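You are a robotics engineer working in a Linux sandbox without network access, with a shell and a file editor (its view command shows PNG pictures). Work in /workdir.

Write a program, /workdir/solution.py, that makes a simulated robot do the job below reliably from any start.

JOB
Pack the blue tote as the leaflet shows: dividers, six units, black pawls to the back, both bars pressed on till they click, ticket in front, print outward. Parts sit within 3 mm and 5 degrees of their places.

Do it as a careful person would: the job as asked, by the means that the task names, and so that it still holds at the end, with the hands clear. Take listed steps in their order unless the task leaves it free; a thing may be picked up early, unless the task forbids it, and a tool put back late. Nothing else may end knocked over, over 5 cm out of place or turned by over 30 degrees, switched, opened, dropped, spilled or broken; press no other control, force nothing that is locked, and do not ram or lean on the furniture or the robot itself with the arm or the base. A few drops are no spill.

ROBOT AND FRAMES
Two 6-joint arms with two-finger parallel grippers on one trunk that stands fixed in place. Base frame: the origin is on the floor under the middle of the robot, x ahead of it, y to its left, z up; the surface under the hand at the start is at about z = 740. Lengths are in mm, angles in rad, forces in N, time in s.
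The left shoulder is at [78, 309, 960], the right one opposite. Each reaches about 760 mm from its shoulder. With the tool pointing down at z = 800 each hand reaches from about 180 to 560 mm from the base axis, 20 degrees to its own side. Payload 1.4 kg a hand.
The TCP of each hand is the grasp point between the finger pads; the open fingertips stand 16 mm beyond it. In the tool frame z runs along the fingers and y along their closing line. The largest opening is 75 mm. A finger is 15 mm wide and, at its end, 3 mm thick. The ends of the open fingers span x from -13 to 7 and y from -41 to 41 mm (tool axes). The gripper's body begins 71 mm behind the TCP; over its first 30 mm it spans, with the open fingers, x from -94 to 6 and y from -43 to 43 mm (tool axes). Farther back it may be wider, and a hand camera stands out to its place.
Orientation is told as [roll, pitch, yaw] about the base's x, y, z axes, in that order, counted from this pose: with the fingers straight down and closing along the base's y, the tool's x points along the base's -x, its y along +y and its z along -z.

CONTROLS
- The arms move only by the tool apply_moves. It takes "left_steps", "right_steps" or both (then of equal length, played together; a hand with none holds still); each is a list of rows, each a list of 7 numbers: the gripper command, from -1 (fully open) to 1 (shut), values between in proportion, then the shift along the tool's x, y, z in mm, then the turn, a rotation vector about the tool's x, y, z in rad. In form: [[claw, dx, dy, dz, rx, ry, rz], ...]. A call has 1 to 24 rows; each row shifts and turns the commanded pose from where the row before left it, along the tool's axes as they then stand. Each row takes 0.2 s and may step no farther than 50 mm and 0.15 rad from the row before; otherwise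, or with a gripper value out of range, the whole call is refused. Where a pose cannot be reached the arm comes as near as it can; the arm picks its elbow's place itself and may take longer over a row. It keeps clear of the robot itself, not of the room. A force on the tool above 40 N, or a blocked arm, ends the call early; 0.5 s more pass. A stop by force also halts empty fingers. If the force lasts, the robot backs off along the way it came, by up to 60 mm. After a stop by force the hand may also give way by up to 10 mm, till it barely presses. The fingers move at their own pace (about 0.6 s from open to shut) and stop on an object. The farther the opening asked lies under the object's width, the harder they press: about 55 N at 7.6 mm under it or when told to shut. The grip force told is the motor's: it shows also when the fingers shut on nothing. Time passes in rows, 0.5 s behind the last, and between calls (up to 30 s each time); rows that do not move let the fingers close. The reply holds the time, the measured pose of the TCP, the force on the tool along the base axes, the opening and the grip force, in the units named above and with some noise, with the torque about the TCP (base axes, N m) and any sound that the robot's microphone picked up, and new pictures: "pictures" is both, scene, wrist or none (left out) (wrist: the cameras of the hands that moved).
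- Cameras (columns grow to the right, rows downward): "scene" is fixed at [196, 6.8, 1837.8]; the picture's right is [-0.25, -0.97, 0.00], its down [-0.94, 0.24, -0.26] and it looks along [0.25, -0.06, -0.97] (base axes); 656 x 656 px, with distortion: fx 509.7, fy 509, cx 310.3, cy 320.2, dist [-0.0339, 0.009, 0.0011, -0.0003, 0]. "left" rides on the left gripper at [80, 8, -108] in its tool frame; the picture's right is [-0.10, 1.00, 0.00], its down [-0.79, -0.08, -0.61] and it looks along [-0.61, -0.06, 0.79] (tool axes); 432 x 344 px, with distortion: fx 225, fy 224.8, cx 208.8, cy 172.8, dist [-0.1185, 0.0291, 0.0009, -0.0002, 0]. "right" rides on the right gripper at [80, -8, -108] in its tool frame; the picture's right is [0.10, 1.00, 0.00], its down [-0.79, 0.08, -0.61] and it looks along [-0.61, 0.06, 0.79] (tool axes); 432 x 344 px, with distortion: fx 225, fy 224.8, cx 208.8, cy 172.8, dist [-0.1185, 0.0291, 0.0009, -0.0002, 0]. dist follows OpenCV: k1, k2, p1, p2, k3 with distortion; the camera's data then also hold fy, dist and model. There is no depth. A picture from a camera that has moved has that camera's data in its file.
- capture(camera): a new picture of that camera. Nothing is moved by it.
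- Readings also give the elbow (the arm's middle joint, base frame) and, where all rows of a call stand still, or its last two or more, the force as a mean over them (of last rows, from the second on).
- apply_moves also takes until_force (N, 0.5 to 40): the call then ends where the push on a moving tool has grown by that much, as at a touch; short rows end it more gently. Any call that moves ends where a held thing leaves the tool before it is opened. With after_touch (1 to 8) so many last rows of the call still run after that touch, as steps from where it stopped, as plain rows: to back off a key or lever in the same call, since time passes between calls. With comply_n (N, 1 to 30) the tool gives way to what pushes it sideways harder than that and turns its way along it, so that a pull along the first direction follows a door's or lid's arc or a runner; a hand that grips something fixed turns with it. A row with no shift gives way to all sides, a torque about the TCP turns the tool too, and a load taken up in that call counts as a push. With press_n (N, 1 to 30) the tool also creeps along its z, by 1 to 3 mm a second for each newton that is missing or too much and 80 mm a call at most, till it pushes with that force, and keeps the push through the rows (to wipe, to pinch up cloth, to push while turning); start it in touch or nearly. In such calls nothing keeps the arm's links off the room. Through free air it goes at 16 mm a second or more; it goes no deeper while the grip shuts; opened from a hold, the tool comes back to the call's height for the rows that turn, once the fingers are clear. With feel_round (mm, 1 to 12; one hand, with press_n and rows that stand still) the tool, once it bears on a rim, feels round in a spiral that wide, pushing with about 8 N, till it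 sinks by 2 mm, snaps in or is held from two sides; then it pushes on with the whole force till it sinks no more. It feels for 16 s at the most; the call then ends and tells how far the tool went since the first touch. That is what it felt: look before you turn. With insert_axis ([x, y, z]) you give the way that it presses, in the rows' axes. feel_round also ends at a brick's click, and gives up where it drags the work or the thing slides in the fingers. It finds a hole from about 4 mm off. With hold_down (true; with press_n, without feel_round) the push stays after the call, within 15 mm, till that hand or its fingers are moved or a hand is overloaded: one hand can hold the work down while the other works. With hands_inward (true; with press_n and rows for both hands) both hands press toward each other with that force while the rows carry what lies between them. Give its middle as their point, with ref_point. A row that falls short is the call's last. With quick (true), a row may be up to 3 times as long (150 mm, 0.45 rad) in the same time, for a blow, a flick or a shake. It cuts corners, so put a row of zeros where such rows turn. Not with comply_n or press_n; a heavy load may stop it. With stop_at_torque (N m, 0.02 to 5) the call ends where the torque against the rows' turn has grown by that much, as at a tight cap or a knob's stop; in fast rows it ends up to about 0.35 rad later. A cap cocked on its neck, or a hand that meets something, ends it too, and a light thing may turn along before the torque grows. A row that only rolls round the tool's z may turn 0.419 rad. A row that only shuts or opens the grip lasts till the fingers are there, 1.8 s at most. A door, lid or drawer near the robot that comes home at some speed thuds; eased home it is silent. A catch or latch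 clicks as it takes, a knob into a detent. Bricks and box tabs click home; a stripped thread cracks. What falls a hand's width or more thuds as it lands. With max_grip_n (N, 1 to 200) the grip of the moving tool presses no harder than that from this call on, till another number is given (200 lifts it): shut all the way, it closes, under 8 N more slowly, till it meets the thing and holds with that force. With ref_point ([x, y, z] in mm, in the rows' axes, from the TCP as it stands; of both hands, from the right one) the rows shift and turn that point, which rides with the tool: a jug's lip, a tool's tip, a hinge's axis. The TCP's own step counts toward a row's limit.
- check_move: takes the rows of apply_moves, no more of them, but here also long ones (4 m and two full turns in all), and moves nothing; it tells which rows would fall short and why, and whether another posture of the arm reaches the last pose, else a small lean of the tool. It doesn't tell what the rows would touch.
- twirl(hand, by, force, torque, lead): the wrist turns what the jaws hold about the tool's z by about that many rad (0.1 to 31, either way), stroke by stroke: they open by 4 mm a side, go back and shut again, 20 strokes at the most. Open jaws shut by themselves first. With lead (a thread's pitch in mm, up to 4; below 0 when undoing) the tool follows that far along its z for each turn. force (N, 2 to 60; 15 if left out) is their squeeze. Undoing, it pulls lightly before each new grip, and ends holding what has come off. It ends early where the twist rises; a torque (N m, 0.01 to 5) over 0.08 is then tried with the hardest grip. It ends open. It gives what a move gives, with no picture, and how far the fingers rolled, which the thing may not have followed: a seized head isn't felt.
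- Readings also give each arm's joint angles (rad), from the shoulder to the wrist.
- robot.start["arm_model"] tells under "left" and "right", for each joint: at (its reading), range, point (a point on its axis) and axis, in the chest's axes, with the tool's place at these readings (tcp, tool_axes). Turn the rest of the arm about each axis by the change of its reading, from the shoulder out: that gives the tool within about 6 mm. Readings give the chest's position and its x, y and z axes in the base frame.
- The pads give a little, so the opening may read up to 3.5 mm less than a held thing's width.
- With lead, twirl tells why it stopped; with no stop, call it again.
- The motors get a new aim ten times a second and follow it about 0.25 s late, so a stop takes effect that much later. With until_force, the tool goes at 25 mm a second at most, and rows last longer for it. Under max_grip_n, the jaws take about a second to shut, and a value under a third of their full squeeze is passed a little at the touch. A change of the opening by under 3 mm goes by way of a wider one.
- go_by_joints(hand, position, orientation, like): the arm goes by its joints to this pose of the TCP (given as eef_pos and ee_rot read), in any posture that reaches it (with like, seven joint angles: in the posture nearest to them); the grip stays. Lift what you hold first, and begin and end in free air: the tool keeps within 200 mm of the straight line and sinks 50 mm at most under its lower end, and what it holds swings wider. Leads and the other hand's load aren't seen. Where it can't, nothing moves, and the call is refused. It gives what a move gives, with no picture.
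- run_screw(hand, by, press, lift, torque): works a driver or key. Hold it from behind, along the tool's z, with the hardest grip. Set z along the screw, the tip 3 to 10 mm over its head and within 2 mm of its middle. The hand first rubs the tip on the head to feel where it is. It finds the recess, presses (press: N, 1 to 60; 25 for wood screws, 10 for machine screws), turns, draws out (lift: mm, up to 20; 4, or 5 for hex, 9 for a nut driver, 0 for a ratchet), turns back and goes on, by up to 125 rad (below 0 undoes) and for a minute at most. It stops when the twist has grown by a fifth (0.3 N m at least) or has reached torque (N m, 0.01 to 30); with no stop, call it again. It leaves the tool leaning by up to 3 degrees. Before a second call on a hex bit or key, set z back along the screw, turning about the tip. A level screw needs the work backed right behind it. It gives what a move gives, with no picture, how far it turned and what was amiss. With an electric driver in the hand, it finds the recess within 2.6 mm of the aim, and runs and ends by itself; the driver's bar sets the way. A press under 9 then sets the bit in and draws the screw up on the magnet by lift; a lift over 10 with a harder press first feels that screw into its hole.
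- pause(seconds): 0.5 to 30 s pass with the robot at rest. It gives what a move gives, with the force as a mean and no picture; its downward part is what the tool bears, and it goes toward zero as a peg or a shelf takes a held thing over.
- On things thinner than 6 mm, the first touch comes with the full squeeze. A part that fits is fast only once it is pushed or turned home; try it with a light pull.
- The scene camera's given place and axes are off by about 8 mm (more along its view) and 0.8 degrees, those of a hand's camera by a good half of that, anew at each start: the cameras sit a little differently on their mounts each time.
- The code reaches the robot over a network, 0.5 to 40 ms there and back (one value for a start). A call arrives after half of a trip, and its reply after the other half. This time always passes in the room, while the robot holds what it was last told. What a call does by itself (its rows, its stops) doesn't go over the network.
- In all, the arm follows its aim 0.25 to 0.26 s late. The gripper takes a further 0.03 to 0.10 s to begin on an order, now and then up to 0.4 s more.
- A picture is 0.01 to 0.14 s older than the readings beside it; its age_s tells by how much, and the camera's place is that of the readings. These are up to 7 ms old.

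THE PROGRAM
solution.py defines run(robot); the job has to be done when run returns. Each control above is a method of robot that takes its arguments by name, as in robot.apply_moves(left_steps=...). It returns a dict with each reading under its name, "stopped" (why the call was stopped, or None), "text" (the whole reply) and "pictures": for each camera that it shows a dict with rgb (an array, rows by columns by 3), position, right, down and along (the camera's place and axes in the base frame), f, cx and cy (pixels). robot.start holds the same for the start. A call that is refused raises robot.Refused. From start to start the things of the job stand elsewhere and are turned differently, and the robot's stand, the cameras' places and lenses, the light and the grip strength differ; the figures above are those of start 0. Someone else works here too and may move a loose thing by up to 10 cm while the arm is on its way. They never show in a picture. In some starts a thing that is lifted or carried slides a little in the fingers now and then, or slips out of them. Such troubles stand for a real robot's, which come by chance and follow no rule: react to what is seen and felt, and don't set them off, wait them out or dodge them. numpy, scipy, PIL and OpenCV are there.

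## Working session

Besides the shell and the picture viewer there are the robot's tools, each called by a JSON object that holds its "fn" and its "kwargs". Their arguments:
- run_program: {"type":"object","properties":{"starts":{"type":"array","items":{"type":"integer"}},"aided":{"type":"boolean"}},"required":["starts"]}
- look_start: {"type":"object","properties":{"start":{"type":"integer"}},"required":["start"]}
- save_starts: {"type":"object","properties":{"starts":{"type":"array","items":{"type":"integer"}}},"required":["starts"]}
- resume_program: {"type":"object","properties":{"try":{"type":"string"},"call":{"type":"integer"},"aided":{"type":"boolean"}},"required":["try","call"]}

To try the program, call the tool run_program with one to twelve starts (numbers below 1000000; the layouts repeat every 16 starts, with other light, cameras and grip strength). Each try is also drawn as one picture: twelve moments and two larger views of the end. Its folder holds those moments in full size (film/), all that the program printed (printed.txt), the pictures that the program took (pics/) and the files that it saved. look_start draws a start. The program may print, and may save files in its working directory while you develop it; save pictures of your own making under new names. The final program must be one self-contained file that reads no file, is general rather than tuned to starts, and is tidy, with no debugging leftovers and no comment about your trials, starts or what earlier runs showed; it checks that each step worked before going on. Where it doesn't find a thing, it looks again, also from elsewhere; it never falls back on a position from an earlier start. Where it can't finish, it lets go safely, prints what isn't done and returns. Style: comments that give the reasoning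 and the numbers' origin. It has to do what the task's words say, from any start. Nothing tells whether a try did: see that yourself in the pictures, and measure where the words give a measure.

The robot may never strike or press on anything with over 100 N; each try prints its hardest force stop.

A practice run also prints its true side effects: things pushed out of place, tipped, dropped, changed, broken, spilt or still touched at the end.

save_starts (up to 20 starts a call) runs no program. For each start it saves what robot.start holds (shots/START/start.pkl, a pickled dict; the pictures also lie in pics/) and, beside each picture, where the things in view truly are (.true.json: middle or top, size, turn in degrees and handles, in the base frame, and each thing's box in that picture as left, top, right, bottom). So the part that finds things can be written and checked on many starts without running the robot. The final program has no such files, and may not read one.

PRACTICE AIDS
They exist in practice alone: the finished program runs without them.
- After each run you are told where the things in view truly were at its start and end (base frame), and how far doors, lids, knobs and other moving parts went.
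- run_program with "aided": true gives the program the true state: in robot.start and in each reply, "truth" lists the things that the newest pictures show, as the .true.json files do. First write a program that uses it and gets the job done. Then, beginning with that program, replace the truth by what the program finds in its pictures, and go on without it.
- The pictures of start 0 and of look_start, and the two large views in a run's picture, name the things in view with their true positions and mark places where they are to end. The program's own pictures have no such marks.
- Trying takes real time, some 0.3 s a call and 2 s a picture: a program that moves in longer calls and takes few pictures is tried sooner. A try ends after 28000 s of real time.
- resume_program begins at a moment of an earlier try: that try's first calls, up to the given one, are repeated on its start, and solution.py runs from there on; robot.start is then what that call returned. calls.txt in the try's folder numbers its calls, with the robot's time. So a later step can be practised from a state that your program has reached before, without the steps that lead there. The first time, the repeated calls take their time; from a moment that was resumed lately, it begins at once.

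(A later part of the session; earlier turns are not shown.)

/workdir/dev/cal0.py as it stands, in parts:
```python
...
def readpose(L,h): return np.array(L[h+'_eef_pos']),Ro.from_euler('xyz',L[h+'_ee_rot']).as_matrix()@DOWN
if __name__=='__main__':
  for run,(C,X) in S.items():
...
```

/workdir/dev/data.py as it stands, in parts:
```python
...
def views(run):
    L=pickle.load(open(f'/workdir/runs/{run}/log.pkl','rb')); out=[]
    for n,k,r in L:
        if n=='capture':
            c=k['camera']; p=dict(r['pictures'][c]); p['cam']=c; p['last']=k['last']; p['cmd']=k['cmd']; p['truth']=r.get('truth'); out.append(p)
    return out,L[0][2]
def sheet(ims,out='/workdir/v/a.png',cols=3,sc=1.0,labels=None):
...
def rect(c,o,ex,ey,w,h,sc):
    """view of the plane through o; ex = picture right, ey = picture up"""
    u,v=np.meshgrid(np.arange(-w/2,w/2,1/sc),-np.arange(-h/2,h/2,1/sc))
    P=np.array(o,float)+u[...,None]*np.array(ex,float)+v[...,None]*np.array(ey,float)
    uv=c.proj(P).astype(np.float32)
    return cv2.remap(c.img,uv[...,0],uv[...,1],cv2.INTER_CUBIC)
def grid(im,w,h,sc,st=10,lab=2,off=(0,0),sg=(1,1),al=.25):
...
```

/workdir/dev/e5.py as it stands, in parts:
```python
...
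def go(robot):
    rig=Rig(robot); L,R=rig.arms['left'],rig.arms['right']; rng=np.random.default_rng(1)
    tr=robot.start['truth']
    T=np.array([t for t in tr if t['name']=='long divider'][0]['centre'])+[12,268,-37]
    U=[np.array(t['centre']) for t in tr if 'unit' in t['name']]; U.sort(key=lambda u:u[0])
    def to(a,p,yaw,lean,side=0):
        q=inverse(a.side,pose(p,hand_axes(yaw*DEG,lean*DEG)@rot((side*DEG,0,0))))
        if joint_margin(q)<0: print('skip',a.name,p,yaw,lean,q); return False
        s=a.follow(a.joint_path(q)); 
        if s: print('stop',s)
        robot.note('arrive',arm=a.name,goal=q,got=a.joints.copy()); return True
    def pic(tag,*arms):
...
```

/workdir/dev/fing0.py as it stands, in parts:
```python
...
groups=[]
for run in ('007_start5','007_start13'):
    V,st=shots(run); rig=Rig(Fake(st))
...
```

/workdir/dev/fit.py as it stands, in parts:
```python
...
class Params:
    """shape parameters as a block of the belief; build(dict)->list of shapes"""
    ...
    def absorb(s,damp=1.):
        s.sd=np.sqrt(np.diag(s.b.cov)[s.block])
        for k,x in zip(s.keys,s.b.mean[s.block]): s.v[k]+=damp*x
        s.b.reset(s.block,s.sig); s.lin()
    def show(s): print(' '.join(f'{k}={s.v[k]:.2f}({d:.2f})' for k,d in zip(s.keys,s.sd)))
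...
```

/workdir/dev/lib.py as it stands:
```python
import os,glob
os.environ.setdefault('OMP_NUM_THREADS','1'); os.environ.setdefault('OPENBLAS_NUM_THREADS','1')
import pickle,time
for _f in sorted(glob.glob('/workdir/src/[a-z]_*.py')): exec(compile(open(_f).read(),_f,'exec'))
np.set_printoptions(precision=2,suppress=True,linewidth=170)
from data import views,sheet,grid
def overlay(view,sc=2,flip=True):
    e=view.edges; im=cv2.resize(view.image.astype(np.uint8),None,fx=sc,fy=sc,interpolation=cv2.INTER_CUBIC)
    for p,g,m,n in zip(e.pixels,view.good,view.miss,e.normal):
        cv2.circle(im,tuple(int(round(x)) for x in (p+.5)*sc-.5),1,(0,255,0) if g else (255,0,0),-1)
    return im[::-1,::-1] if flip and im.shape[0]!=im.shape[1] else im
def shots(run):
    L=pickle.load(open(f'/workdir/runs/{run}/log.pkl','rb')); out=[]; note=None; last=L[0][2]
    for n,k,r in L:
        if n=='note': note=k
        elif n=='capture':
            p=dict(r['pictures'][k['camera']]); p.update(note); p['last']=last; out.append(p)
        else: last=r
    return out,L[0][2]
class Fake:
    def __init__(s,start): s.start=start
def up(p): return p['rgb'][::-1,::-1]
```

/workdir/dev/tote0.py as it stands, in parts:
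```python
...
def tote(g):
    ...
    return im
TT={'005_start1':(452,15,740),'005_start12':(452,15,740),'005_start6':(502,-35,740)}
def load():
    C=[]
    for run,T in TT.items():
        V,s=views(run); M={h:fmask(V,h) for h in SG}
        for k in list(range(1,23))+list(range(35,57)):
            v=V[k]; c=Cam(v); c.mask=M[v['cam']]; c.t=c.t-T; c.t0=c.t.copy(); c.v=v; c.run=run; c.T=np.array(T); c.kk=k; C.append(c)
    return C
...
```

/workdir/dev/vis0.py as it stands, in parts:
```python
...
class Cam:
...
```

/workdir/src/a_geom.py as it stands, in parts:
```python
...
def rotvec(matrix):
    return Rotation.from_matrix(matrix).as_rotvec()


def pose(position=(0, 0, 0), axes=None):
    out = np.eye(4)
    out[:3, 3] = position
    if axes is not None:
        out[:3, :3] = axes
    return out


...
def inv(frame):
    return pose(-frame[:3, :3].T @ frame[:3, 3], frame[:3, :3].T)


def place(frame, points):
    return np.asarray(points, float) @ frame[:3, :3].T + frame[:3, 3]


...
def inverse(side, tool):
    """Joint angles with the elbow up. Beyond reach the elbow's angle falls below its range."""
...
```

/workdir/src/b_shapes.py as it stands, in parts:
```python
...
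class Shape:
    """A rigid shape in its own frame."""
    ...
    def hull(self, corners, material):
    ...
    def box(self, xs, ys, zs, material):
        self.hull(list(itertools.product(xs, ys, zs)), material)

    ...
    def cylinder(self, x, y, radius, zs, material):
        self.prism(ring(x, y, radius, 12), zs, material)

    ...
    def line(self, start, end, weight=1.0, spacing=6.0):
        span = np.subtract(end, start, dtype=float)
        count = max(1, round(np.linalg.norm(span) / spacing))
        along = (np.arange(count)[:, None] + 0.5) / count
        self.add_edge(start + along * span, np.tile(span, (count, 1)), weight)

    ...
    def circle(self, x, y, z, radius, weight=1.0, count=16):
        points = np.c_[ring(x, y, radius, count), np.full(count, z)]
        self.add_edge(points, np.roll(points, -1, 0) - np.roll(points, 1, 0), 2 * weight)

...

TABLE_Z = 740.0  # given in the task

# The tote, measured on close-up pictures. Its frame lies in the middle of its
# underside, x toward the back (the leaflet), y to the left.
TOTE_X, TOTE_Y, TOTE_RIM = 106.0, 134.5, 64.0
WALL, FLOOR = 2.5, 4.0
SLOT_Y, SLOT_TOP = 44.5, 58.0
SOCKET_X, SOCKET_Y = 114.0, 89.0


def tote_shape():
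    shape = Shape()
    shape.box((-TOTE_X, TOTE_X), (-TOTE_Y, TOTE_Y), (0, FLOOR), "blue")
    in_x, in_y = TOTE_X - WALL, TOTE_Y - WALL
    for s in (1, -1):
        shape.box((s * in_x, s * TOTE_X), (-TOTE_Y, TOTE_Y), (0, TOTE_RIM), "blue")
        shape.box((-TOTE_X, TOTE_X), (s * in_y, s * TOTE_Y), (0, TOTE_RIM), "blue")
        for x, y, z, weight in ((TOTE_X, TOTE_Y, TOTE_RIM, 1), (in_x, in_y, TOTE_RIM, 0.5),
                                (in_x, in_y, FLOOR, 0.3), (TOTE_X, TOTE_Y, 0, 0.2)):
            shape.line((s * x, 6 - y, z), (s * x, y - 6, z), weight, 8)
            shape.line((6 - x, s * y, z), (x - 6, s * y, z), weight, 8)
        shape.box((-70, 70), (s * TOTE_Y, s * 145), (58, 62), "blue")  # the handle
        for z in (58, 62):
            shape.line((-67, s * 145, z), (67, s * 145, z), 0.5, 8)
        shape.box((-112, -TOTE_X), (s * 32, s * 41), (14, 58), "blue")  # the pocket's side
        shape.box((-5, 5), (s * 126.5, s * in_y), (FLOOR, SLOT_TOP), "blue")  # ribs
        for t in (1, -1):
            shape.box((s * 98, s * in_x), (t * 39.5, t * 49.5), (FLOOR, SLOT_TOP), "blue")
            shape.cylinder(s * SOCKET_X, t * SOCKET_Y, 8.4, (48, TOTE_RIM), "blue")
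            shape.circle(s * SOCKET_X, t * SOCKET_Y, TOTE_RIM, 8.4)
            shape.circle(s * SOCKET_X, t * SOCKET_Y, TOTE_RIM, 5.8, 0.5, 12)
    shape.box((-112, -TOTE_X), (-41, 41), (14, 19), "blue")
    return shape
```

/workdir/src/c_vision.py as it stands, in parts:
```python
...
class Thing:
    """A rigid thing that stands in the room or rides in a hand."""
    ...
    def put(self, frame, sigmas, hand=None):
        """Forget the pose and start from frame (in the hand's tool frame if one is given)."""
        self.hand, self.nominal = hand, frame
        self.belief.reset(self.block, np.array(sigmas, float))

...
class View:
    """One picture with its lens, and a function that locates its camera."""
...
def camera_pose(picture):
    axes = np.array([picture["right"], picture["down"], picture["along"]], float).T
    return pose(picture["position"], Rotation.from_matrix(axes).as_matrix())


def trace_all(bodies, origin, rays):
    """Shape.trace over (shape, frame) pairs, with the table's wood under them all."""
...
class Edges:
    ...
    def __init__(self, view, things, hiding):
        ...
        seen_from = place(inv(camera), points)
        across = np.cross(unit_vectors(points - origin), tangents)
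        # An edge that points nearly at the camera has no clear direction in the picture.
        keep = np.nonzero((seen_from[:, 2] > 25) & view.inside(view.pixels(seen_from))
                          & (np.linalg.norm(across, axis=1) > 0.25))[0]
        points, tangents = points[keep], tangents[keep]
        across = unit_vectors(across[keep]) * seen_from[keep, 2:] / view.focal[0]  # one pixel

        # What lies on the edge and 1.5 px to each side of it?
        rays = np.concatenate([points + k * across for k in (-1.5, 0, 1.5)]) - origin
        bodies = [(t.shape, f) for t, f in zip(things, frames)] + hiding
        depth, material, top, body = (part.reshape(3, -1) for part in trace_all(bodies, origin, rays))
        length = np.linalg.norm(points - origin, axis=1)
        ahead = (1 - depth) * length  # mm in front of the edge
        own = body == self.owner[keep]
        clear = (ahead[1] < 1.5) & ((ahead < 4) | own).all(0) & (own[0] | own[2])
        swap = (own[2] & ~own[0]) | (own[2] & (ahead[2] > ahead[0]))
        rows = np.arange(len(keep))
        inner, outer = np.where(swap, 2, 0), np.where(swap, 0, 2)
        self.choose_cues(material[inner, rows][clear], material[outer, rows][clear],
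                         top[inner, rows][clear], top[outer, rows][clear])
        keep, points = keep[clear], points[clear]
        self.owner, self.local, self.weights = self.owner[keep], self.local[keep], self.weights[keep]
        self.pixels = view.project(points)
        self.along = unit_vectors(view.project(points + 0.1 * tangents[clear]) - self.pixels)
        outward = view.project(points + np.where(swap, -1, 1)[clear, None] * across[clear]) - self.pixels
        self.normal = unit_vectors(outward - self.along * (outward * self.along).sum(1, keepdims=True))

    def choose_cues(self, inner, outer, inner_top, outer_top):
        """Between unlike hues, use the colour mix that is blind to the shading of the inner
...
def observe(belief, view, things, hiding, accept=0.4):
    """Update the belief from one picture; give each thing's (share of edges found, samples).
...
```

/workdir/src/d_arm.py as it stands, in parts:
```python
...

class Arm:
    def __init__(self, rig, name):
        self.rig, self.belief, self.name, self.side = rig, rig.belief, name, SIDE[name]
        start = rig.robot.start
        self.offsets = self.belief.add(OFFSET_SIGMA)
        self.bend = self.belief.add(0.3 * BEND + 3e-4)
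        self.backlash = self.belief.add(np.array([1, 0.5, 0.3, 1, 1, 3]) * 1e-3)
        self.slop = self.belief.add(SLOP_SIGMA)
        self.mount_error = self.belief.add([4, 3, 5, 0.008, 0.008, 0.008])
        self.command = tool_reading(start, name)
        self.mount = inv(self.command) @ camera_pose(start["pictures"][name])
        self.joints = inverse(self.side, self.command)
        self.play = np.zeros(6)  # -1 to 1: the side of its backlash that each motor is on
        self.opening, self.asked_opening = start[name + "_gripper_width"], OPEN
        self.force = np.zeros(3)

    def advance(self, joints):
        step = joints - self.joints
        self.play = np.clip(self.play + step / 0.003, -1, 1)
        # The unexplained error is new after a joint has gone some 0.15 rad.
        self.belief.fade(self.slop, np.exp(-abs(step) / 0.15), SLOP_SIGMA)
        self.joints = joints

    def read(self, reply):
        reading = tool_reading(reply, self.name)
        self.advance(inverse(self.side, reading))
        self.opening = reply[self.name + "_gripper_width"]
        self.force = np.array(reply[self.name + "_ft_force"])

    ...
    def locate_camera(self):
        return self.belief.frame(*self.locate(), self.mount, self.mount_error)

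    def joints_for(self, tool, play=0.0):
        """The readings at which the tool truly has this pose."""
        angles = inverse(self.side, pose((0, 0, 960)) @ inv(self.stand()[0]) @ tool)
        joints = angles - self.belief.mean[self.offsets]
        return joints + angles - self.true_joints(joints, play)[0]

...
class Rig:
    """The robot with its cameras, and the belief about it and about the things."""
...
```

View /workdir/v/a.png

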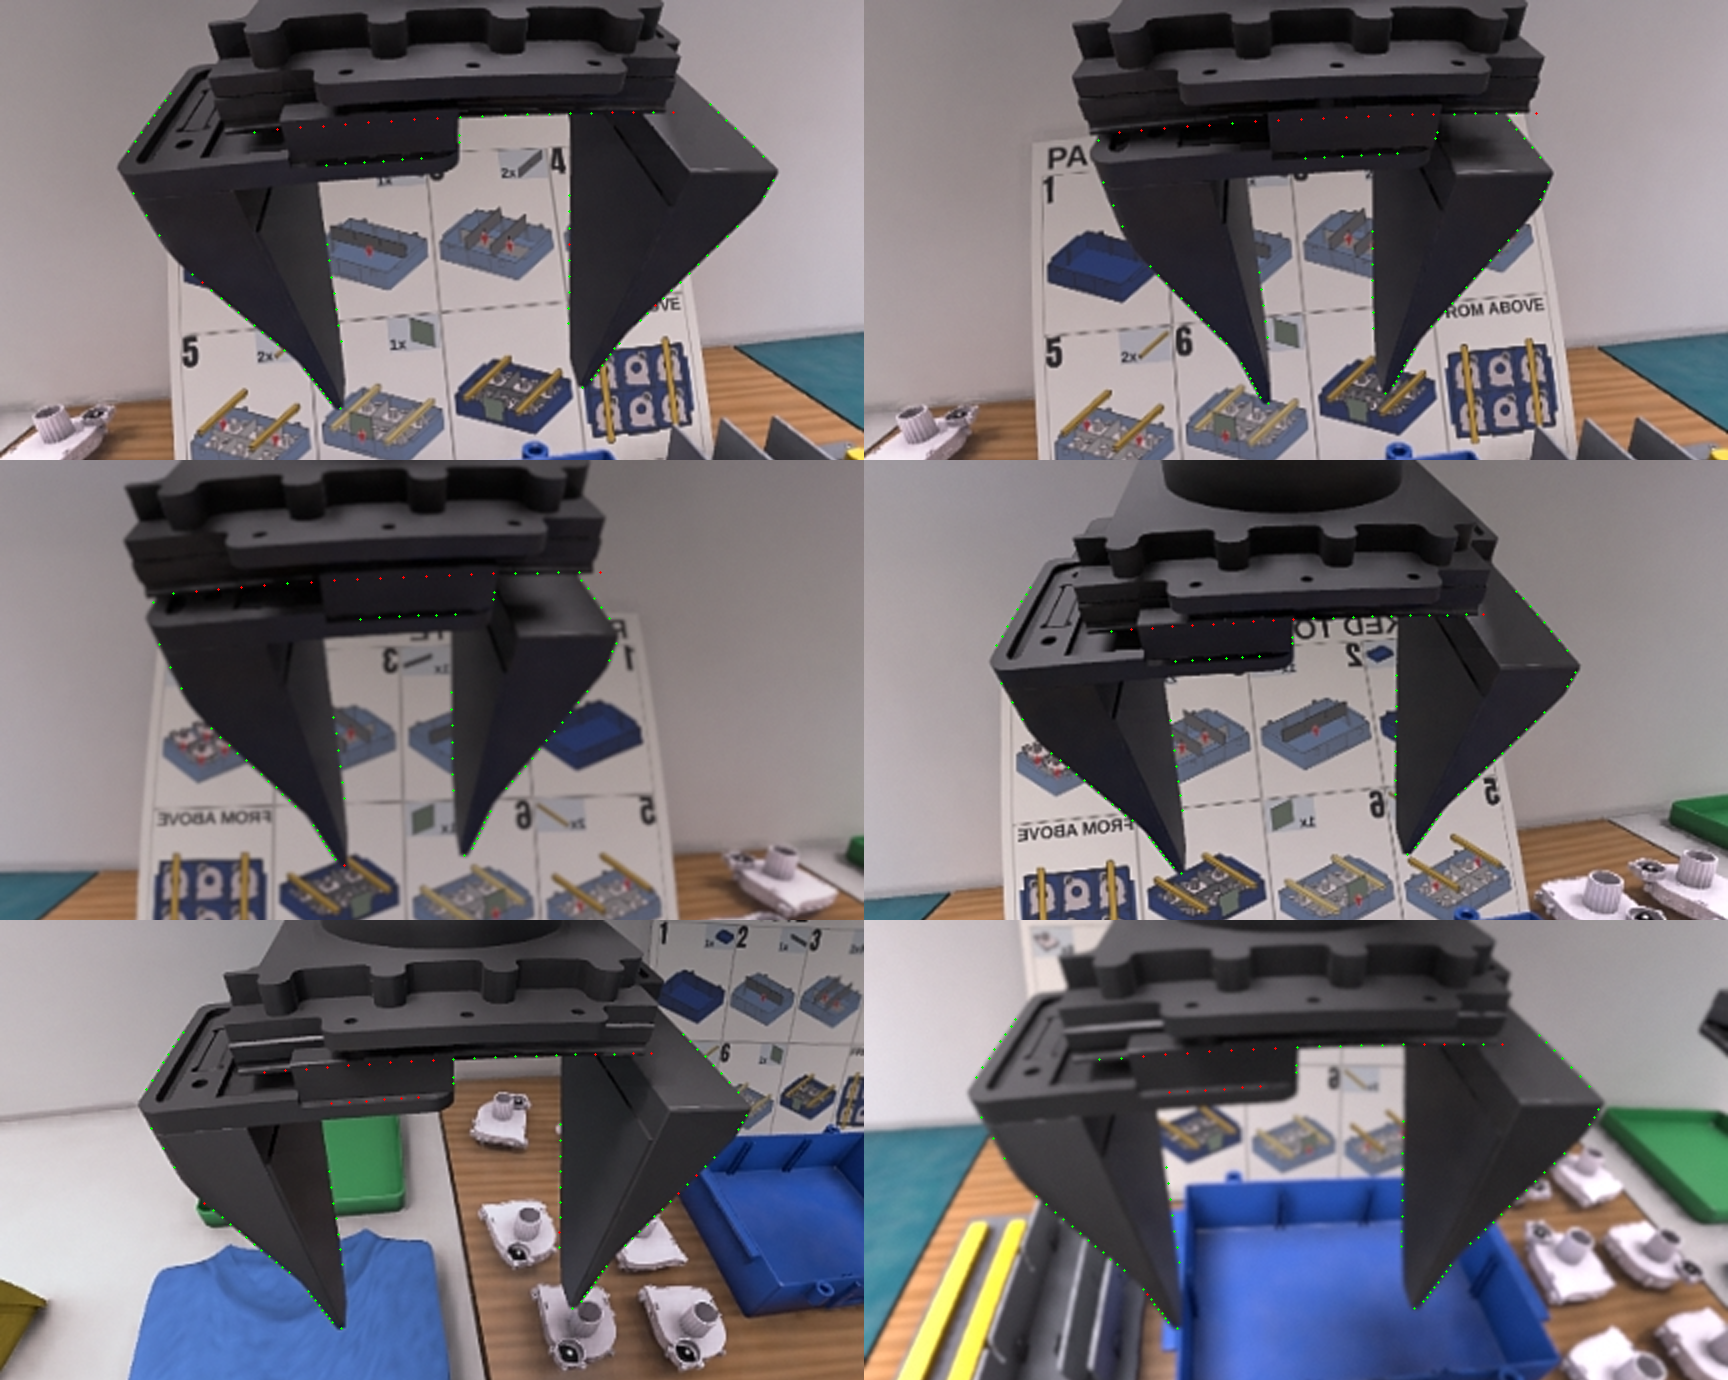

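```bash
cd /workdir; cat > src/b2_hand.tmp <<'E'
E
rm src/b2_hand.tmp; python - <<'E'
s=open('src/b_shapes.py').read()
add='''

def finger_shape(sign, carriage):
    """A finger in the tool's frame, at opening 0: a blade that thickens toward its root.

    The corners were triangulated from the hand cameras' pictures at several openings.
    The finger on the camera's side has its carriage in front.
    """
    shape, mirror = Shape(), np.array([1, sign, 1])
    tip, bend = (6, 2.9, 16.5), (6.3, 7.5, -10.9)
    knee, top = ((5.5, 24, -48.5), (3.1, 25.7, -68)) if carriage else ((6.4, 24.9, -53.1), (6.4, 25, -61.2))
    heel, flank, root = (-7, -0.3, 14), (-29.4, 1, -10.9), (-75, 3.6, -62)
    shape.hull(mirror * [tip, (6, 0, 16.5), heel, (-7, 2.4, 14), bend, (6.3, 0, -10.9), flank,
                         (-29.4, 6.5, -10.9)], "black")
    shape.hull(mirror * [bend, (6.3, 0, -10.9), flank, knee, top, (top[0], 2, top[2]), root,
                         (-75, *top[1:]), (-75, 2, top[2])], "black")
    for start, end in ((tip, bend), (bend, knee), (knee, top), (heel, root), (top, (-30, *top[1:]))):
        trim = 0.1 * np.subtract(end, start)
        shape.line(mirror * (start + trim), mirror * (end - trim), spacing=3)
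    if carriage:
        shape.box((1, 5), (-35 * sign, 20 * sign), (-70, -61.6), "black")
        shape.line((5, -35 * sign, -70), (5, -35 * sign, -66), spacing=2)
    return shape


def palm_shape(side):
    """The gripper's body (sizes from the task), the wrist, and the camera on its stalk."""
    shape = Shape()
    shape.box((-94, 1), (-43, 43), (-101, -70.5), "black")
    shape.line((1, -32 * side, -70.5), (1, -5 * side, -70.5), spacing=3)
    shape.cylinder(-44, 0, 33, (-200, -101), "black")
    return shape
'''
s=s.replace("\n\nTABLE_Z = 740.0",add+"\n\nTABLE_Z = 740.0")
open('src/b_shapes.py','w').write(s)
s=open('src/d_arm.py').read()
s=s.replace('''class Arm:
''','''class HandPart:
    """A finger (sign 1 or -1: its side along the tool's y) or the palm (sign 0)."""

    def __init__(self, arm, sign):
        self.arm, self.sign, self.name = arm, sign, f"{arm.name} hand {sign}"
        self.shape = finger_shape(sign, sign == arm.side) if sign else palm_shape(arm.side)

    def locate(self):
        tool, motion = self.arm.locate()
        return tool @ pose((0, self.sign * self.arm.opening / 2, 0)), motion

    @property
    def frame(self):
        return self.locate()[0]


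class Arm:
''')
s=s.replace('''        self.force = np.zeros(3)

''','''        self.force = np.zeros(3)
        self.parts = [HandPart(self, sign) for sign in (1, -1, 0)]

''',1)
s=s.replace('''    def joints_for(self''','''    def view(self, picture):
        """A picture tells the camera's read pose more finely than a reply tells the tool's."""
        self.advance(inverse(self.side, camera_pose(picture) @ inv(self.mount)))
        return View(picture, self.locate_camera)

    def joints_for(self''')
open('src/d_arm.py','w').write(s)
E
cd dev; cat > tote2.py <<'E'
from fit import *
G=dict(ax=106,ay=134.5,H=64,ix=103.5,iy=132,iH=64,fx=103.5,fy=132,fz=4,bx=106,by=134.5,bz=0,hy=145,hz=63.5,hz0=58,hx=70,sx=114,sy=89,sr=8.4,sr2=5.8,sz=64,px=112,py=41,pz=58)
def build(g):
    g=type('o',(),g); shape=Shape(); shape.names=[]
    def L(n,*a,**k): shape.line(*a,**k); shape.names.append(n)
    shape.box((-g.ax, g.ax), (-g.ay, g.ay), (g.bz, g.fz), "blue")
    for s in (1, -1):
        shape.box((s * g.ix, s * g.ax), (-g.ay, g.ay), (g.bz, g.H), "blue")
        shape.box((-g.ax, g.ax), (s * g.iy, s * g.ay), (g.bz, g.H), "blue")
        for n,x, y, z, weight in (('rim',g.ax, g.ay, g.H, 1), ('in',g.ix, g.iy, g.H, 0.5),('floor',g.fx, g.fy, g.fz, 0.3), ('foot',g.bx, g.by, g.bz, 0.2)):
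            L(n+'x',(s * x, -126, z), (s * x, 126, z), weight, 8)
            L(n+'y',(-96, s * y, z), (96, s * y, z), weight, 8)
        shape.box((-g.hx, g.hx), (s * g.ay, s * g.hy), (g.hz0, g.hz), "blue")
        for n,z in (('h0',g.hz0), ('h1',g.hz)): L(n,(-64, s * g.hy, z), (64, s * g.hy, z), 0.5, 8)
        for t in (1,-1): L('hx',(t*g.hx,s*137,g.hz),(t*g.hx,s*143,g.hz),.5,3)
        shape.box((-g.px, -g.ax), (s * 32, s * g.py), (14, g.pz), "blue")
        shape.box((-5, 5), (s * 126.5, s * g.iy), (4, 58), "blue")
        for t in (1, -1):
            shape.box((s * 98, s * g.ix), (t * 39.5, t * 49.5), (4, 58), "blue")
            shape.cylinder(s * g.sx, t * g.sy, g.sr, (48, g.sz), "blue")
            shape.circle(s * g.sx, t * g.sy, g.sz, g.sr); shape.names.append('sock')
            shape.circle(s * g.sx, t * g.sy, g.sz, g.sr2, 0.5, 12); shape.names.append('hole')
            L('corner',(s*g.ax,t*g.ay,8),(s*g.ax,t*g.ay,56),.5,8)
    shape.box((-g.px, -g.ax), (-41, 41), (14, 19), "blue")
    return [shape]
if __name__=='__main__':
  import sys
  sig={'*':1.5,'px':0,'py':0,'pz':0,'iH':0,'H':.001,'sx':.001,'fz':.001,'bz':.001}
  D=[(run,)+views(run) for run in ('005_start1','005_start6','005_start12')]
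  for it in range(3):
    ims=[]; cov=None; R={}; SH=[]
    for run,V,st in D:
        rig=Rig(Fake(st)); B=rig.belief; P=Params(B,build,G,sig); tote=Thing(B,'tote',P.shapes[0])
        if cov is not None: B.cov[P.block,P.block]=cov; B.mean[P.block]=mean
        T=np.array([t for t in st['truth'] if t['name']=='long divider'][0]['centre'])+[12,268,-37]
        tote.put(pose(T),[1,1,.3,.001,.001,.005])
        for h,a in rig.arms.items(): observe(B,a.view(st['pictures'][h]),a.parts,lambda:[])
        for k,p in enumerate(V):
            if p['cam']=='scene': continue
            a=rig.arms[p['cam']]; v=a.view(p); hid=lambda:[(x.shape,x.frame) for x in a.parts]
            if k in range(1,4) or k in range(35,38): observe(B,v,a.parts,lambda:[(tote.shape,tote.frame)])
            if 23<=k<35 or k>56: continue
            c0=a.locate_camera()[0]; r=observe(B,v,[tote],hid,.3); c1=a.locate_camera()[0]
            SH.append((r['tote'][0],np.linalg.norm(c1[:3,3]-c0[:3,3]),np.linalg.norm(rotvec(c1[:3,:3]@c0[:3,:3].T))*1e3))
            e=v.edges; nm=np.array(tote.shape.names)[tote.shape.edge_ids[e.idx]]
            for n in set(nm):
                for hue in (0,1): m=(nm==n)&(e.by_hue==hue); R.setdefault((str(n),hue),[]).extend(zip(v.good[m],v.miss[m]))
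            if k in (5,12,40): ims.append(overlay(v))
        cov=B.cov[P.block,P.block].copy(); mean=B.mean[P.block].copy()
    P.absorb(); G=P.v; P.show()
  SH=np.array(SH); print(SH[:12].T); print(np.percentile(SH,[10,50,90],axis=0))
  for k in sorted(R):
      x=np.array(R[k])
      if len(x)>20: g=x[:,0]>0; print(k,len(x),x[:,0].mean().round(2),x[g,1].mean().round(2),x[g,1].std().round(2))
  sheet([ims[k] for k in (0,2,4,8)],cols=2)
E
time python tote2.py
```

```text
ax=105.65(0.03) ay=132.32(0.04) H=64.00(0.00) ix=103.74(0.04) iy=132.23(0.05) fx=104.07(0.10) fy=131.35(0.09) fz=4.00(0.00) bx=105.35(0.18) by=133.87(0.23) bz=0.00(0.00) hy=144.73(0.05) hz=63.84(0.06) hz0=58.52(0.68) hx=69.81(0.05) sx=114.00(0.00) sy=88.92(0.03) sr=8.29(0.02) sr2=4.17(0.02) sz=63.58(0.04)
ax=105.81(0.03) ay=132.26(0.04) H=64.00(0.00) ix=105.10(0.06) iy=132.28(0.05) fx=104.40(0.11) fy=131.30(0.09) fz=4.00(0.00) bx=104.89(0.20) by=133.87(0.25) bz=0.00(0.00) hy=144.80(0.05) hz=63.90(0.06) hz0=58.96(0.64) hx=69.76(0.04) sx=114.00(0.00) sy=88.97(0.03) sr=8.28(0.02) sr2=3.98(0.02) sz=63.57(0.04)
ax=105.86(0.03) ay=132.28(0.04) H=64.00(0.00) ix=105.87(0.04) iy=132.31(0.05) fx=104.33(0.11) fy=131.30(0.09) fz=4.00(0.00) bx=104.89(1.50) by=133.87(0.25) bz=0.00(0.00) hy=144.82(0.05) hz=63.95(0.06) hz0=58.98(0.64) hx=69.76(0.04) sx=114.00(0.00) sy=88.99(0.03) sr=8.29(0.02) sr2=3.96(0.02) sz=63.61(0.04)
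[[ 0.81  0.79  0.8   0.85  0.87  0.8   0.77  0.76  0.75  0.77  0.79  0.77]
 [ 2.01  3.01  1.72  0.58  0.23  0.52  0.87  0.8   0.66  0.57  0.68  1.84]
 [51.78  6.68  1.56  2.9   1.76  3.1   3.58  0.61  2.08  1.45  1.7   6.01]]
[[0.67 0.27 0.98]
 [0.78 0.56 2.36]
 [0.85 1.6  6.14]]
('corner', 0) 781 0.58 0.14 0.52
('corner', 1) 502 0.77 -0.08 0.38
('floorx', 0) 4303 0.67 0.41 0.34
('floorx', 1) 23 0.22 -0.59 0.66
('floory', 0) 3536 0.82 0.35 0.39
('footy', 1) 295 0.87 0.07 0.46
('h0', 0) 57 0.02 -0.98 0.0
('h0', 1) 264 0.94 0.09 0.36
('h1', 0) 93 0.96 -0.19 0.29
('h1', 1) 2785 0.62 0.02 0.42
('hole', 0) 3996 0.81 -0.06 0.38
('hole', 1) 266 0.55 0.34 0.39
('hx', 0) 145 0.94 -0.13 0.28
('hx', 1) 488 0.69 0.11 0.39
('inx', 0) 2691 0.69 -0.18 0.44
('inx', 1) 3745 0.9 -0.09 0.37
('iny', 0) 3461 0.95 0.02 0.24
('iny', 1) 869 0.69 0.29 0.39
('rimx', 0) 2646 0.68 -0.18 0.42
('rimx', 1) 3778 0.89 -0.1 0.37
('rimy', 0) 3461 0.94 0.0 0.24
('rimy', 1) 869 0.69 0.31 0.39
('sock', 0) 2832 0.63 -0.07 0.48
('sock', 1) 2860 0.83 0.07 0.42
real	0m51.729s
user	0m49.363s
sys	0m2.443s
```

View /workdir/v/a.png

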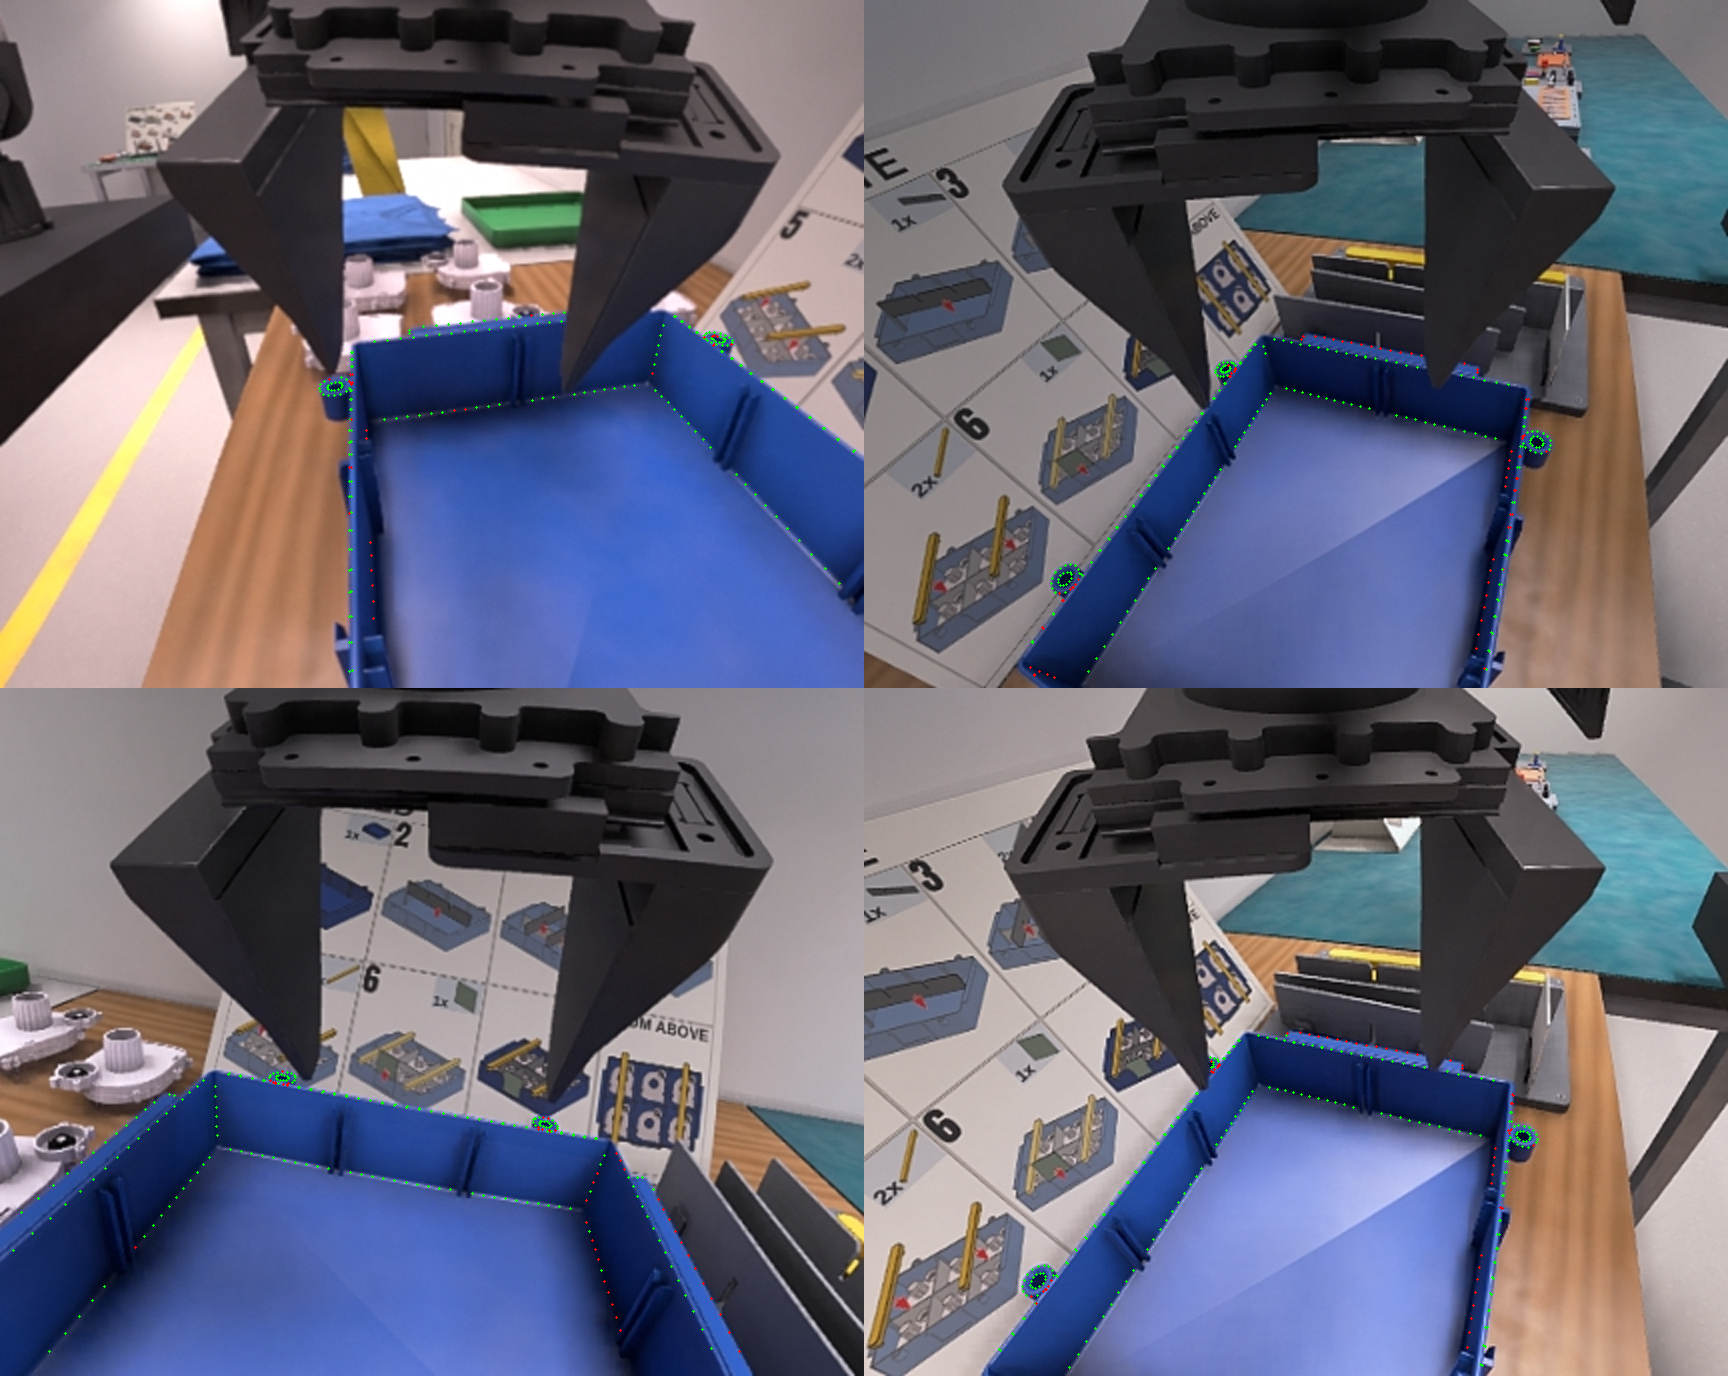

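```bash
cd /workdir; python - <<'E'
s=open('src/c_vision.py').read()
old=s[s.index("        # What lies on the edge and 1.5 px"):s.index("        keep, points = keep[clear], points[clear]")]
new='''        # What lies on the edge, and 1.5 and 3.5 px to each side of it?
        rays = np.concatenate([points + k * across for k in (-1.5, 0, 1.5, -3.5, 3.5)]) - origin
        bodies = [(t.shape, f) for t, f in zip(things, frames)] + hiding
        depth, material, top, body = (part.reshape(5, -1) for part in trace_all(bodies, origin, rays))
        ahead = (1 - depth) * np.linalg.norm(points - origin, axis=1)  # mm in front of the edge
        own = body == self.owner[keep]
        clear = (ahead[1] < 1.5) & ((ahead < 8) | own).all(0) & (own[0] | own[2])
        # A faint edge within one colour is drowned by a change of colour close by.
        clear &= (material[0] != material[2]) | (material[3:] == material[0]).all(0)
        swap = (own[2] & ~own[0]) | (own[2] & (ahead[2] > ahead[0]))
        rows = np.arange(len(keep))
        inner, outer = np.where(swap, 2, 0), np.where(swap, 0, 2)
        self.choose_cues(material[inner, rows][clear], material[outer, rows][clear],
                         top[inner, rows][clear], top[outer, rows][clear])
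'''
s=s.replace(old,new); open('src/c_vision.py','w').write(s)
s=open('dev/tote2.py').read()
s=s.replace("g=type('o',(),g); shape","g=dict(g,ix=g['ax']-2.5,iy=g['ay']-2.5,hz=g['H']); g=type('o',(),g); shape")
s=s.replace("""            L(n+'y',(-96, s * y, z), (96, s * y, z), weight, 8)""","""            if n=='rim':
                for t in (1,-1): L(n+'y',(t*74, s * y, z), (t*102, s * y, z), .7, 7)
            else: L(n+'y',(-96, s * y, z), (96, s * y, z), weight, 8)""")
s=s.replace("shape.circle(s * g.sx, t * g.sy, g.sz, g.sr2","shape.circle(s * g.sx, t * g.sy, g.oz, g.sr2").replace("sr2=5.8","sr2=4.1,oz=63.5")
s=s.replace("'fz':.001,","'fz':1,'ix':0,'iy':0,'hz':0,'oz':.3,")
open('dev/tote2.py','w').write(s)
E
cd dev; time python tote2.py
```

```text
ax=105.93(0.03) ay=134.45(0.04) H=64.00(0.00) fx=101.94(0.16) fy=129.66(0.14) fz=7.35(0.18) bx=105.47(0.20) by=133.78(0.21) bz=0.00(0.00) hy=144.69(0.05) hz0=58.56(0.75) hx=69.99(0.05) sx=114.00(0.00) sy=88.89(0.03) sr=8.26(0.02) sr2=4.04(0.02) oz=63.73(0.05) sz=64.17(0.04)
ax=105.93(0.03) ay=134.38(0.04) H=64.00(0.00) fx=101.27(0.13) fy=129.13(0.11) fz=8.07(0.15) bx=104.45(0.24) by=133.78(1.50) bz=0.00(0.00) hy=144.61(0.05) hz0=59.35(0.71) hx=69.97(0.05) sx=114.00(0.00) sy=88.86(0.03) sr=8.22(0.02) sr2=4.08(0.02) oz=63.77(0.05) sz=64.23(0.04)
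ax=105.92(0.03) ay=134.33(0.04) H=64.00(0.00) fx=101.00(0.12) fy=128.86(0.10) fz=8.36(0.14) bx=104.45(1.50) by=133.78(1.50) bz=0.00(0.00) hy=144.57(0.05) hz0=60.13(0.74) hx=69.97(0.05) sx=114.00(0.00) sy=88.84(0.03) sr=8.21(0.02) sr2=4.08(0.02) oz=63.77(0.05) sz=64.22(0.04)
[[ 0.81  0.75  0.8   0.83  0.81  0.81  0.79  0.84  0.75  0.84  0.72  0.68]
 [ 1.32  1.55  1.96  0.64  0.18  0.64  0.83  0.9   0.6   0.61  0.08  1.  ]
 [47.15  8.63  1.04  2.89  1.79  3.96  3.47  0.74  2.24  1.27  0.51  3.7 ]]
[[0.69 0.25 0.97]
 [0.79 0.52 2.49]
 [0.87 1.54 5.3 ]]
('corner', 0) 34 0.76 0.25 0.35
('corner', 1) 491 0.63 -0.34 0.44
('floorx', 0) 4433 0.88 -0.02 0.35
('floory', 0) 3647 0.96 -0.06 0.34
('h0', 0) 51 0.1 -0.98 0.01
('h0', 1) 183 1.0 0.02 0.28
('h1', 0) 77 0.94 -0.33 0.33
('h1', 1) 2702 0.71 -0.03 0.43
('hole', 0) 2653 0.8 -0.01 0.42
('hole', 1) 157 0.62 0.3 0.38
('hx', 0) 66 0.71 -0.17 0.32
('hx', 1) 473 0.71 0.1 0.38
('inx', 0) 2683 0.81 -0.06 0.41
('inx', 1) 1939 0.58 0.63 0.29
('iny', 0) 3286 0.92 -0.05 0.46
('iny', 1) 438 0.66 0.56 0.28
('rimx', 0) 2407 0.74 0.11 0.43
('rimx', 1) 3749 0.88 -0.03 0.41
('rimy', 0) 86 1.0 0.1 0.31
('rimy', 1) 1108 0.86 -0.16 0.42
('sock', 0) 2524 0.63 -0.01 0.42
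('sock', 1) 2832 0.83 0.03 0.41
real	0m56.213s
user	0m54.298s
sys	0m1.672s
```

```bash
cd /workdir; python - <<'E'
s=open('src/b_shapes.py').read()
s=s[:s.index("# The tote, measured")]+'''# The tote, measured on close-up pictures. Its frame lies in the middle of its
# underside, x toward the back (the leaflet), y to the left.
TOTE_X, TOTE_Y, TOTE_RIM = 106.0, 134.4, 64.0
WALL, FLOOR = 2.5, 8.0
SLOT_Y, SLOT_TOP = 44.5, 58.0
SOCKET_X, SOCKET_Y = 114.0, 89.0


def tote_shape():
    shape = Shape()
    shape.box((-TOTE_X, TOTE_X), (-TOTE_Y, TOTE_Y), (0, FLOOR), "blue")
    in_x, in_y = TOTE_X - WALL, TOTE_Y - WALL
    for s in (1, -1):
        shape.box((s * in_x, s * TOTE_X), (-TOTE_Y, TOTE_Y), (0, TOTE_RIM), "blue")
        shape.box((-TOTE_X, TOTE_X), (s * in_y, s * TOTE_Y), (0, TOTE_RIM), "blue")
        shape.line((s * TOTE_X, -128, TOTE_RIM), (s * TOTE_X, 128, TOTE_RIM), 1.5, 8)
        for x, y, z, weight in ((in_x, in_y, TOTE_RIM, 0.5), (101.1, 129.0, FLOOR + 0.2, 0.3)):
            shape.line((s * x, 6 - y, z), (s * x, y - 6, z), weight, 8)
            shape.line((6 - x, s * y, z), (x - 6, s * y, z), weight, 8)
        shape.box((-70, 70), (s * TOTE_Y, s * 144.6), (59, TOTE_RIM), "blue")  # the handle
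        shape.line((-66, s * 144.6, TOTE_RIM), (66, s * 144.6, TOTE_RIM), 0.7, 8)
        shape.box((-112, -TOTE_X), (s * 32, s * 41), (14, 58), "blue")  # the pocket's side
        shape.box((-5, 5), (s * 126.5, s * in_y), (FLOOR, SLOT_TOP), "blue")  # ribs
        for t in (1, -1):
            shape.box((s * 98, s * in_x), (t * 39.5, t * 49.5), (FLOOR, SLOT_TOP), "blue")
            shape.line((t * 74, s * TOTE_Y, TOTE_RIM), (t * 102, s * TOTE_Y, TOTE_RIM), 0.7, 7)
            shape.line((t * 70, s * 137, TOTE_RIM), (t * 70, s * 143, TOTE_RIM), 0.4, 3)
            shape.line((s * 105.7, t * 134.1, 10), (s * 105.7, t * 134.1, 58), 0.3, 8)
            shape.cylinder(s * SOCKET_X, t * SOCKET_Y, 8.2, (48, TOTE_RIM), "blue")
            shape.circle(s * SOCKET_X, t * SOCKET_Y, TOTE_RIM, 8.2)
            shape.circle(s * SOCKET_X, t * SOCKET_Y, TOTE_RIM, 4.1, 0.7, 12)
    shape.box((-112, -TOTE_X), (-41, 41), (14, 19), "blue")
    return shape
'''
open('src/b_shapes.py','w').write(s)
E
cd dev; cat > cal7.py <<'E'
from lib import *
from vis0 import Cam
def calibrated(run):
    V,st=shots(run); rig=Rig(Fake(st)); B=rig.belief; tote=Thing(B,'tote',tote_shape())
    T=np.array([t for t in st['truth'] if t['name']=='long divider'][0]['centre'])+[12,268,-37]
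    tote.put(pose(T),[1,1,.3,.001,.001,.005]); out=[]
    for h,a in rig.arms.items(): observe(B,a.view(st['pictures'][h]),a.parts,lambda:[])
    for ps in range(2):
      out=[]
      for p in V:
        if ps==0 and p['tag'] not in('tote','fingers'): continue
        for h,b in rig.arms.items():
            b.advance(p['state'][h][0]); b.play=p['state'][h][1].copy(); b.opening=p['state'][h][2]
        a=rig.arms[p['arm']]; v=a.view(p); hid=lambda:[(x.shape,x.frame) for b in rig.arms.values() for x in b.parts]
        if p['tag']=='fingers' and a.opening>30 and ps==0: observe(B,v,a.parts,lambda:[(tote.shape,tote.frame)])
        r=observe(B,v,[tote],hid,.5)
        c=Cam(p); F=inv(tote.frame)@a.locate_camera()[0]; c.t=F[:3,3]; c.R=F[:3,:3]; c.p=p; c.rep=r['tote']; c.T=T; c.st=st
        c.tools={h:inv(tote.frame)@b.tool for h,b in rig.arms.items()}
        uv=np.stack(np.meshgrid(np.arange(0,432,2.),np.arange(0,344,2.)),-1); rays=c.rays(uv)
        m=trace_all([(x.shape,inv(tote.frame)@x.frame) for x in a.parts],c.t,rays)[3]>=0
        c.mask=cv2.dilate(cv2.resize(m.reshape(172,216).astype(np.float32),(432,344)),np.ones((7,7)))
        out.append(c)
    return out
if __name__=='__main__':
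    S={r:calibrated(r) for r in ('007_start5','007_start13')}; pickle.dump(S,open('S7.pkl','wb'))
    for r,C in S.items(): print([(c.p['tag'][:2],round(c.rep[0],1),c.rep[1]) for c in C])
E
python cal7.py; cat > t.py <<'E'
from lib import *
from data import rect
S=pickle.load(open('S7.pkl','rb'))
ims=[]
for r,C in S.items():
    M=[c for c in C if c.p['tag']=='mutual']
    for k in (0,2,6):
        c=M[k]; F=c.tools['right']; ex=F[:3,0] if k==0 else F[:3,1]
        o=place(F,(-10,37,-90)) if k==0 else place(F,(0,0,-90))
        if k==0 and r.endswith('13'): c=M[4]; F=c.tools['right']; o=place(F,(-10,0,-90))
        im=rect(c,o,ex,-F[:3,2],220,240,2.6); ims.append(grid(255*(np.clip(im,0,255)/255)**.6,220,240,2.6,off=(-10 if k==0 else 0,-90),sg=(1,-1)))
sheet(ims,cols=3)
E
python t.py
```

```text
[('to', 0.7, 221), ('to', 0.6, 266), ('to', 0.9, 168), ('to', 0.8, 258), ('fi', 0.8, 207), ('fi', 0.8, 207), ('fi', 0.8, 207), ('fi', 0.8, 207), ('fi', 0.8, 207), ('to', 0.8, 235), ('to', 0.8, 274), ('to', 0.7, 259), ('fi', 0.8, 199), ('fi', 0.8, 199), ('fi', 0.8, 199), ('fi', 0.8, 199), ('fi', 0.8, 199), ('le', 0.9, 87), ('le', 0.8, 68), ('le', 0.8, 69), ('le', 0.9, 66), ('le', 0.9, 89), ('un', 0.5, 130), ('un', 0.5, 158), ('un', 0.7, 16), ('un', 0.2, 78), ('un', 0.5, 181), ('un', 0.6, 253), ('un', 0.6, 97), ('un', 0.3, 65), ('un', 0.0, 17), ('un', 0.0, 0), ('un', 0.5, 96), ('un', 0.6, 127), ('mu', 0.9, 53), ('mu', 0.8, 57), ('mu', 0.8, 59), ('mu', 0.7, 63), ('mu', 0.8, 63), ('mu', 0.8, 66), ('ra', 0.8, 119), ('ra', 0.8, 180), ('ra', 0.4, 61), ('ra', 0.8, 69), ('ra', 0.0, 0), ('ra', 0.0, 0), ('ra', 0.7, 273), ('ra', 0.8, 136)]
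[('to', 0.8, 219), ('to', 0.8, 262), ('to', 0.9, 226), ('to', 0.7, 261), ('fi', 0.8, 250), ('fi', 0.8, 251), ('fi', 0.8, 234), ('fi', 0.8, 253), ('fi', 0.8, 252), ('to', 0.7, 248), ('to', 0.4, 266), ('to', 0.5, 295), ('fi', 0.8, 210), ('fi', 0.8, 209), ('fi', 0.8, 209), ('fi', 0.8, 209), ('fi', 0.8, 209), ('le', 0.9, 97), ('le', 0.8, 70), ('le', 0.9, 76), ('le', 0.8, 71), ('le', 0.8, 82), ('le', 0.8, 73), ('le', 0.8, 127), ('un', 0.4, 81), ('un', 0.0, 0), ('un', 0.0, 0), ('un', 0.3, 107), ('un', 0.6, 168), ('un', 0.2, 132), ('un', 0.4, 161), ('un', 0.2, 53), ('un', 0.3, 133), ('un', 0.6, 194), ('un', 0.4, 252), ('mu', 0.0, 0), ('mu', 0.0, 0), ('mu', 0.0, 0), ('mu', 0.0, 0), ('mu', 0.0, 0), ('mu', 0.0, 0), ('ra', 0.5, 148), ('ra', 0.7, 197), ('ra', 0.7, 85), ('ra', 0.9, 48), ('ra', 0.0, 0), ('ra', 0.0, 0), ('ra', 0.8, 235), ('ra', 0.9, 73)]Traceback (most recent call last):
  File "/workdir/dev/t.py", line 8, in <module>
    c=M[k]; F=c.tools['right']; ex=F[:3,0] if k==0 else F[:3,1]
      ~^^^
IndexError: list index out of range
```

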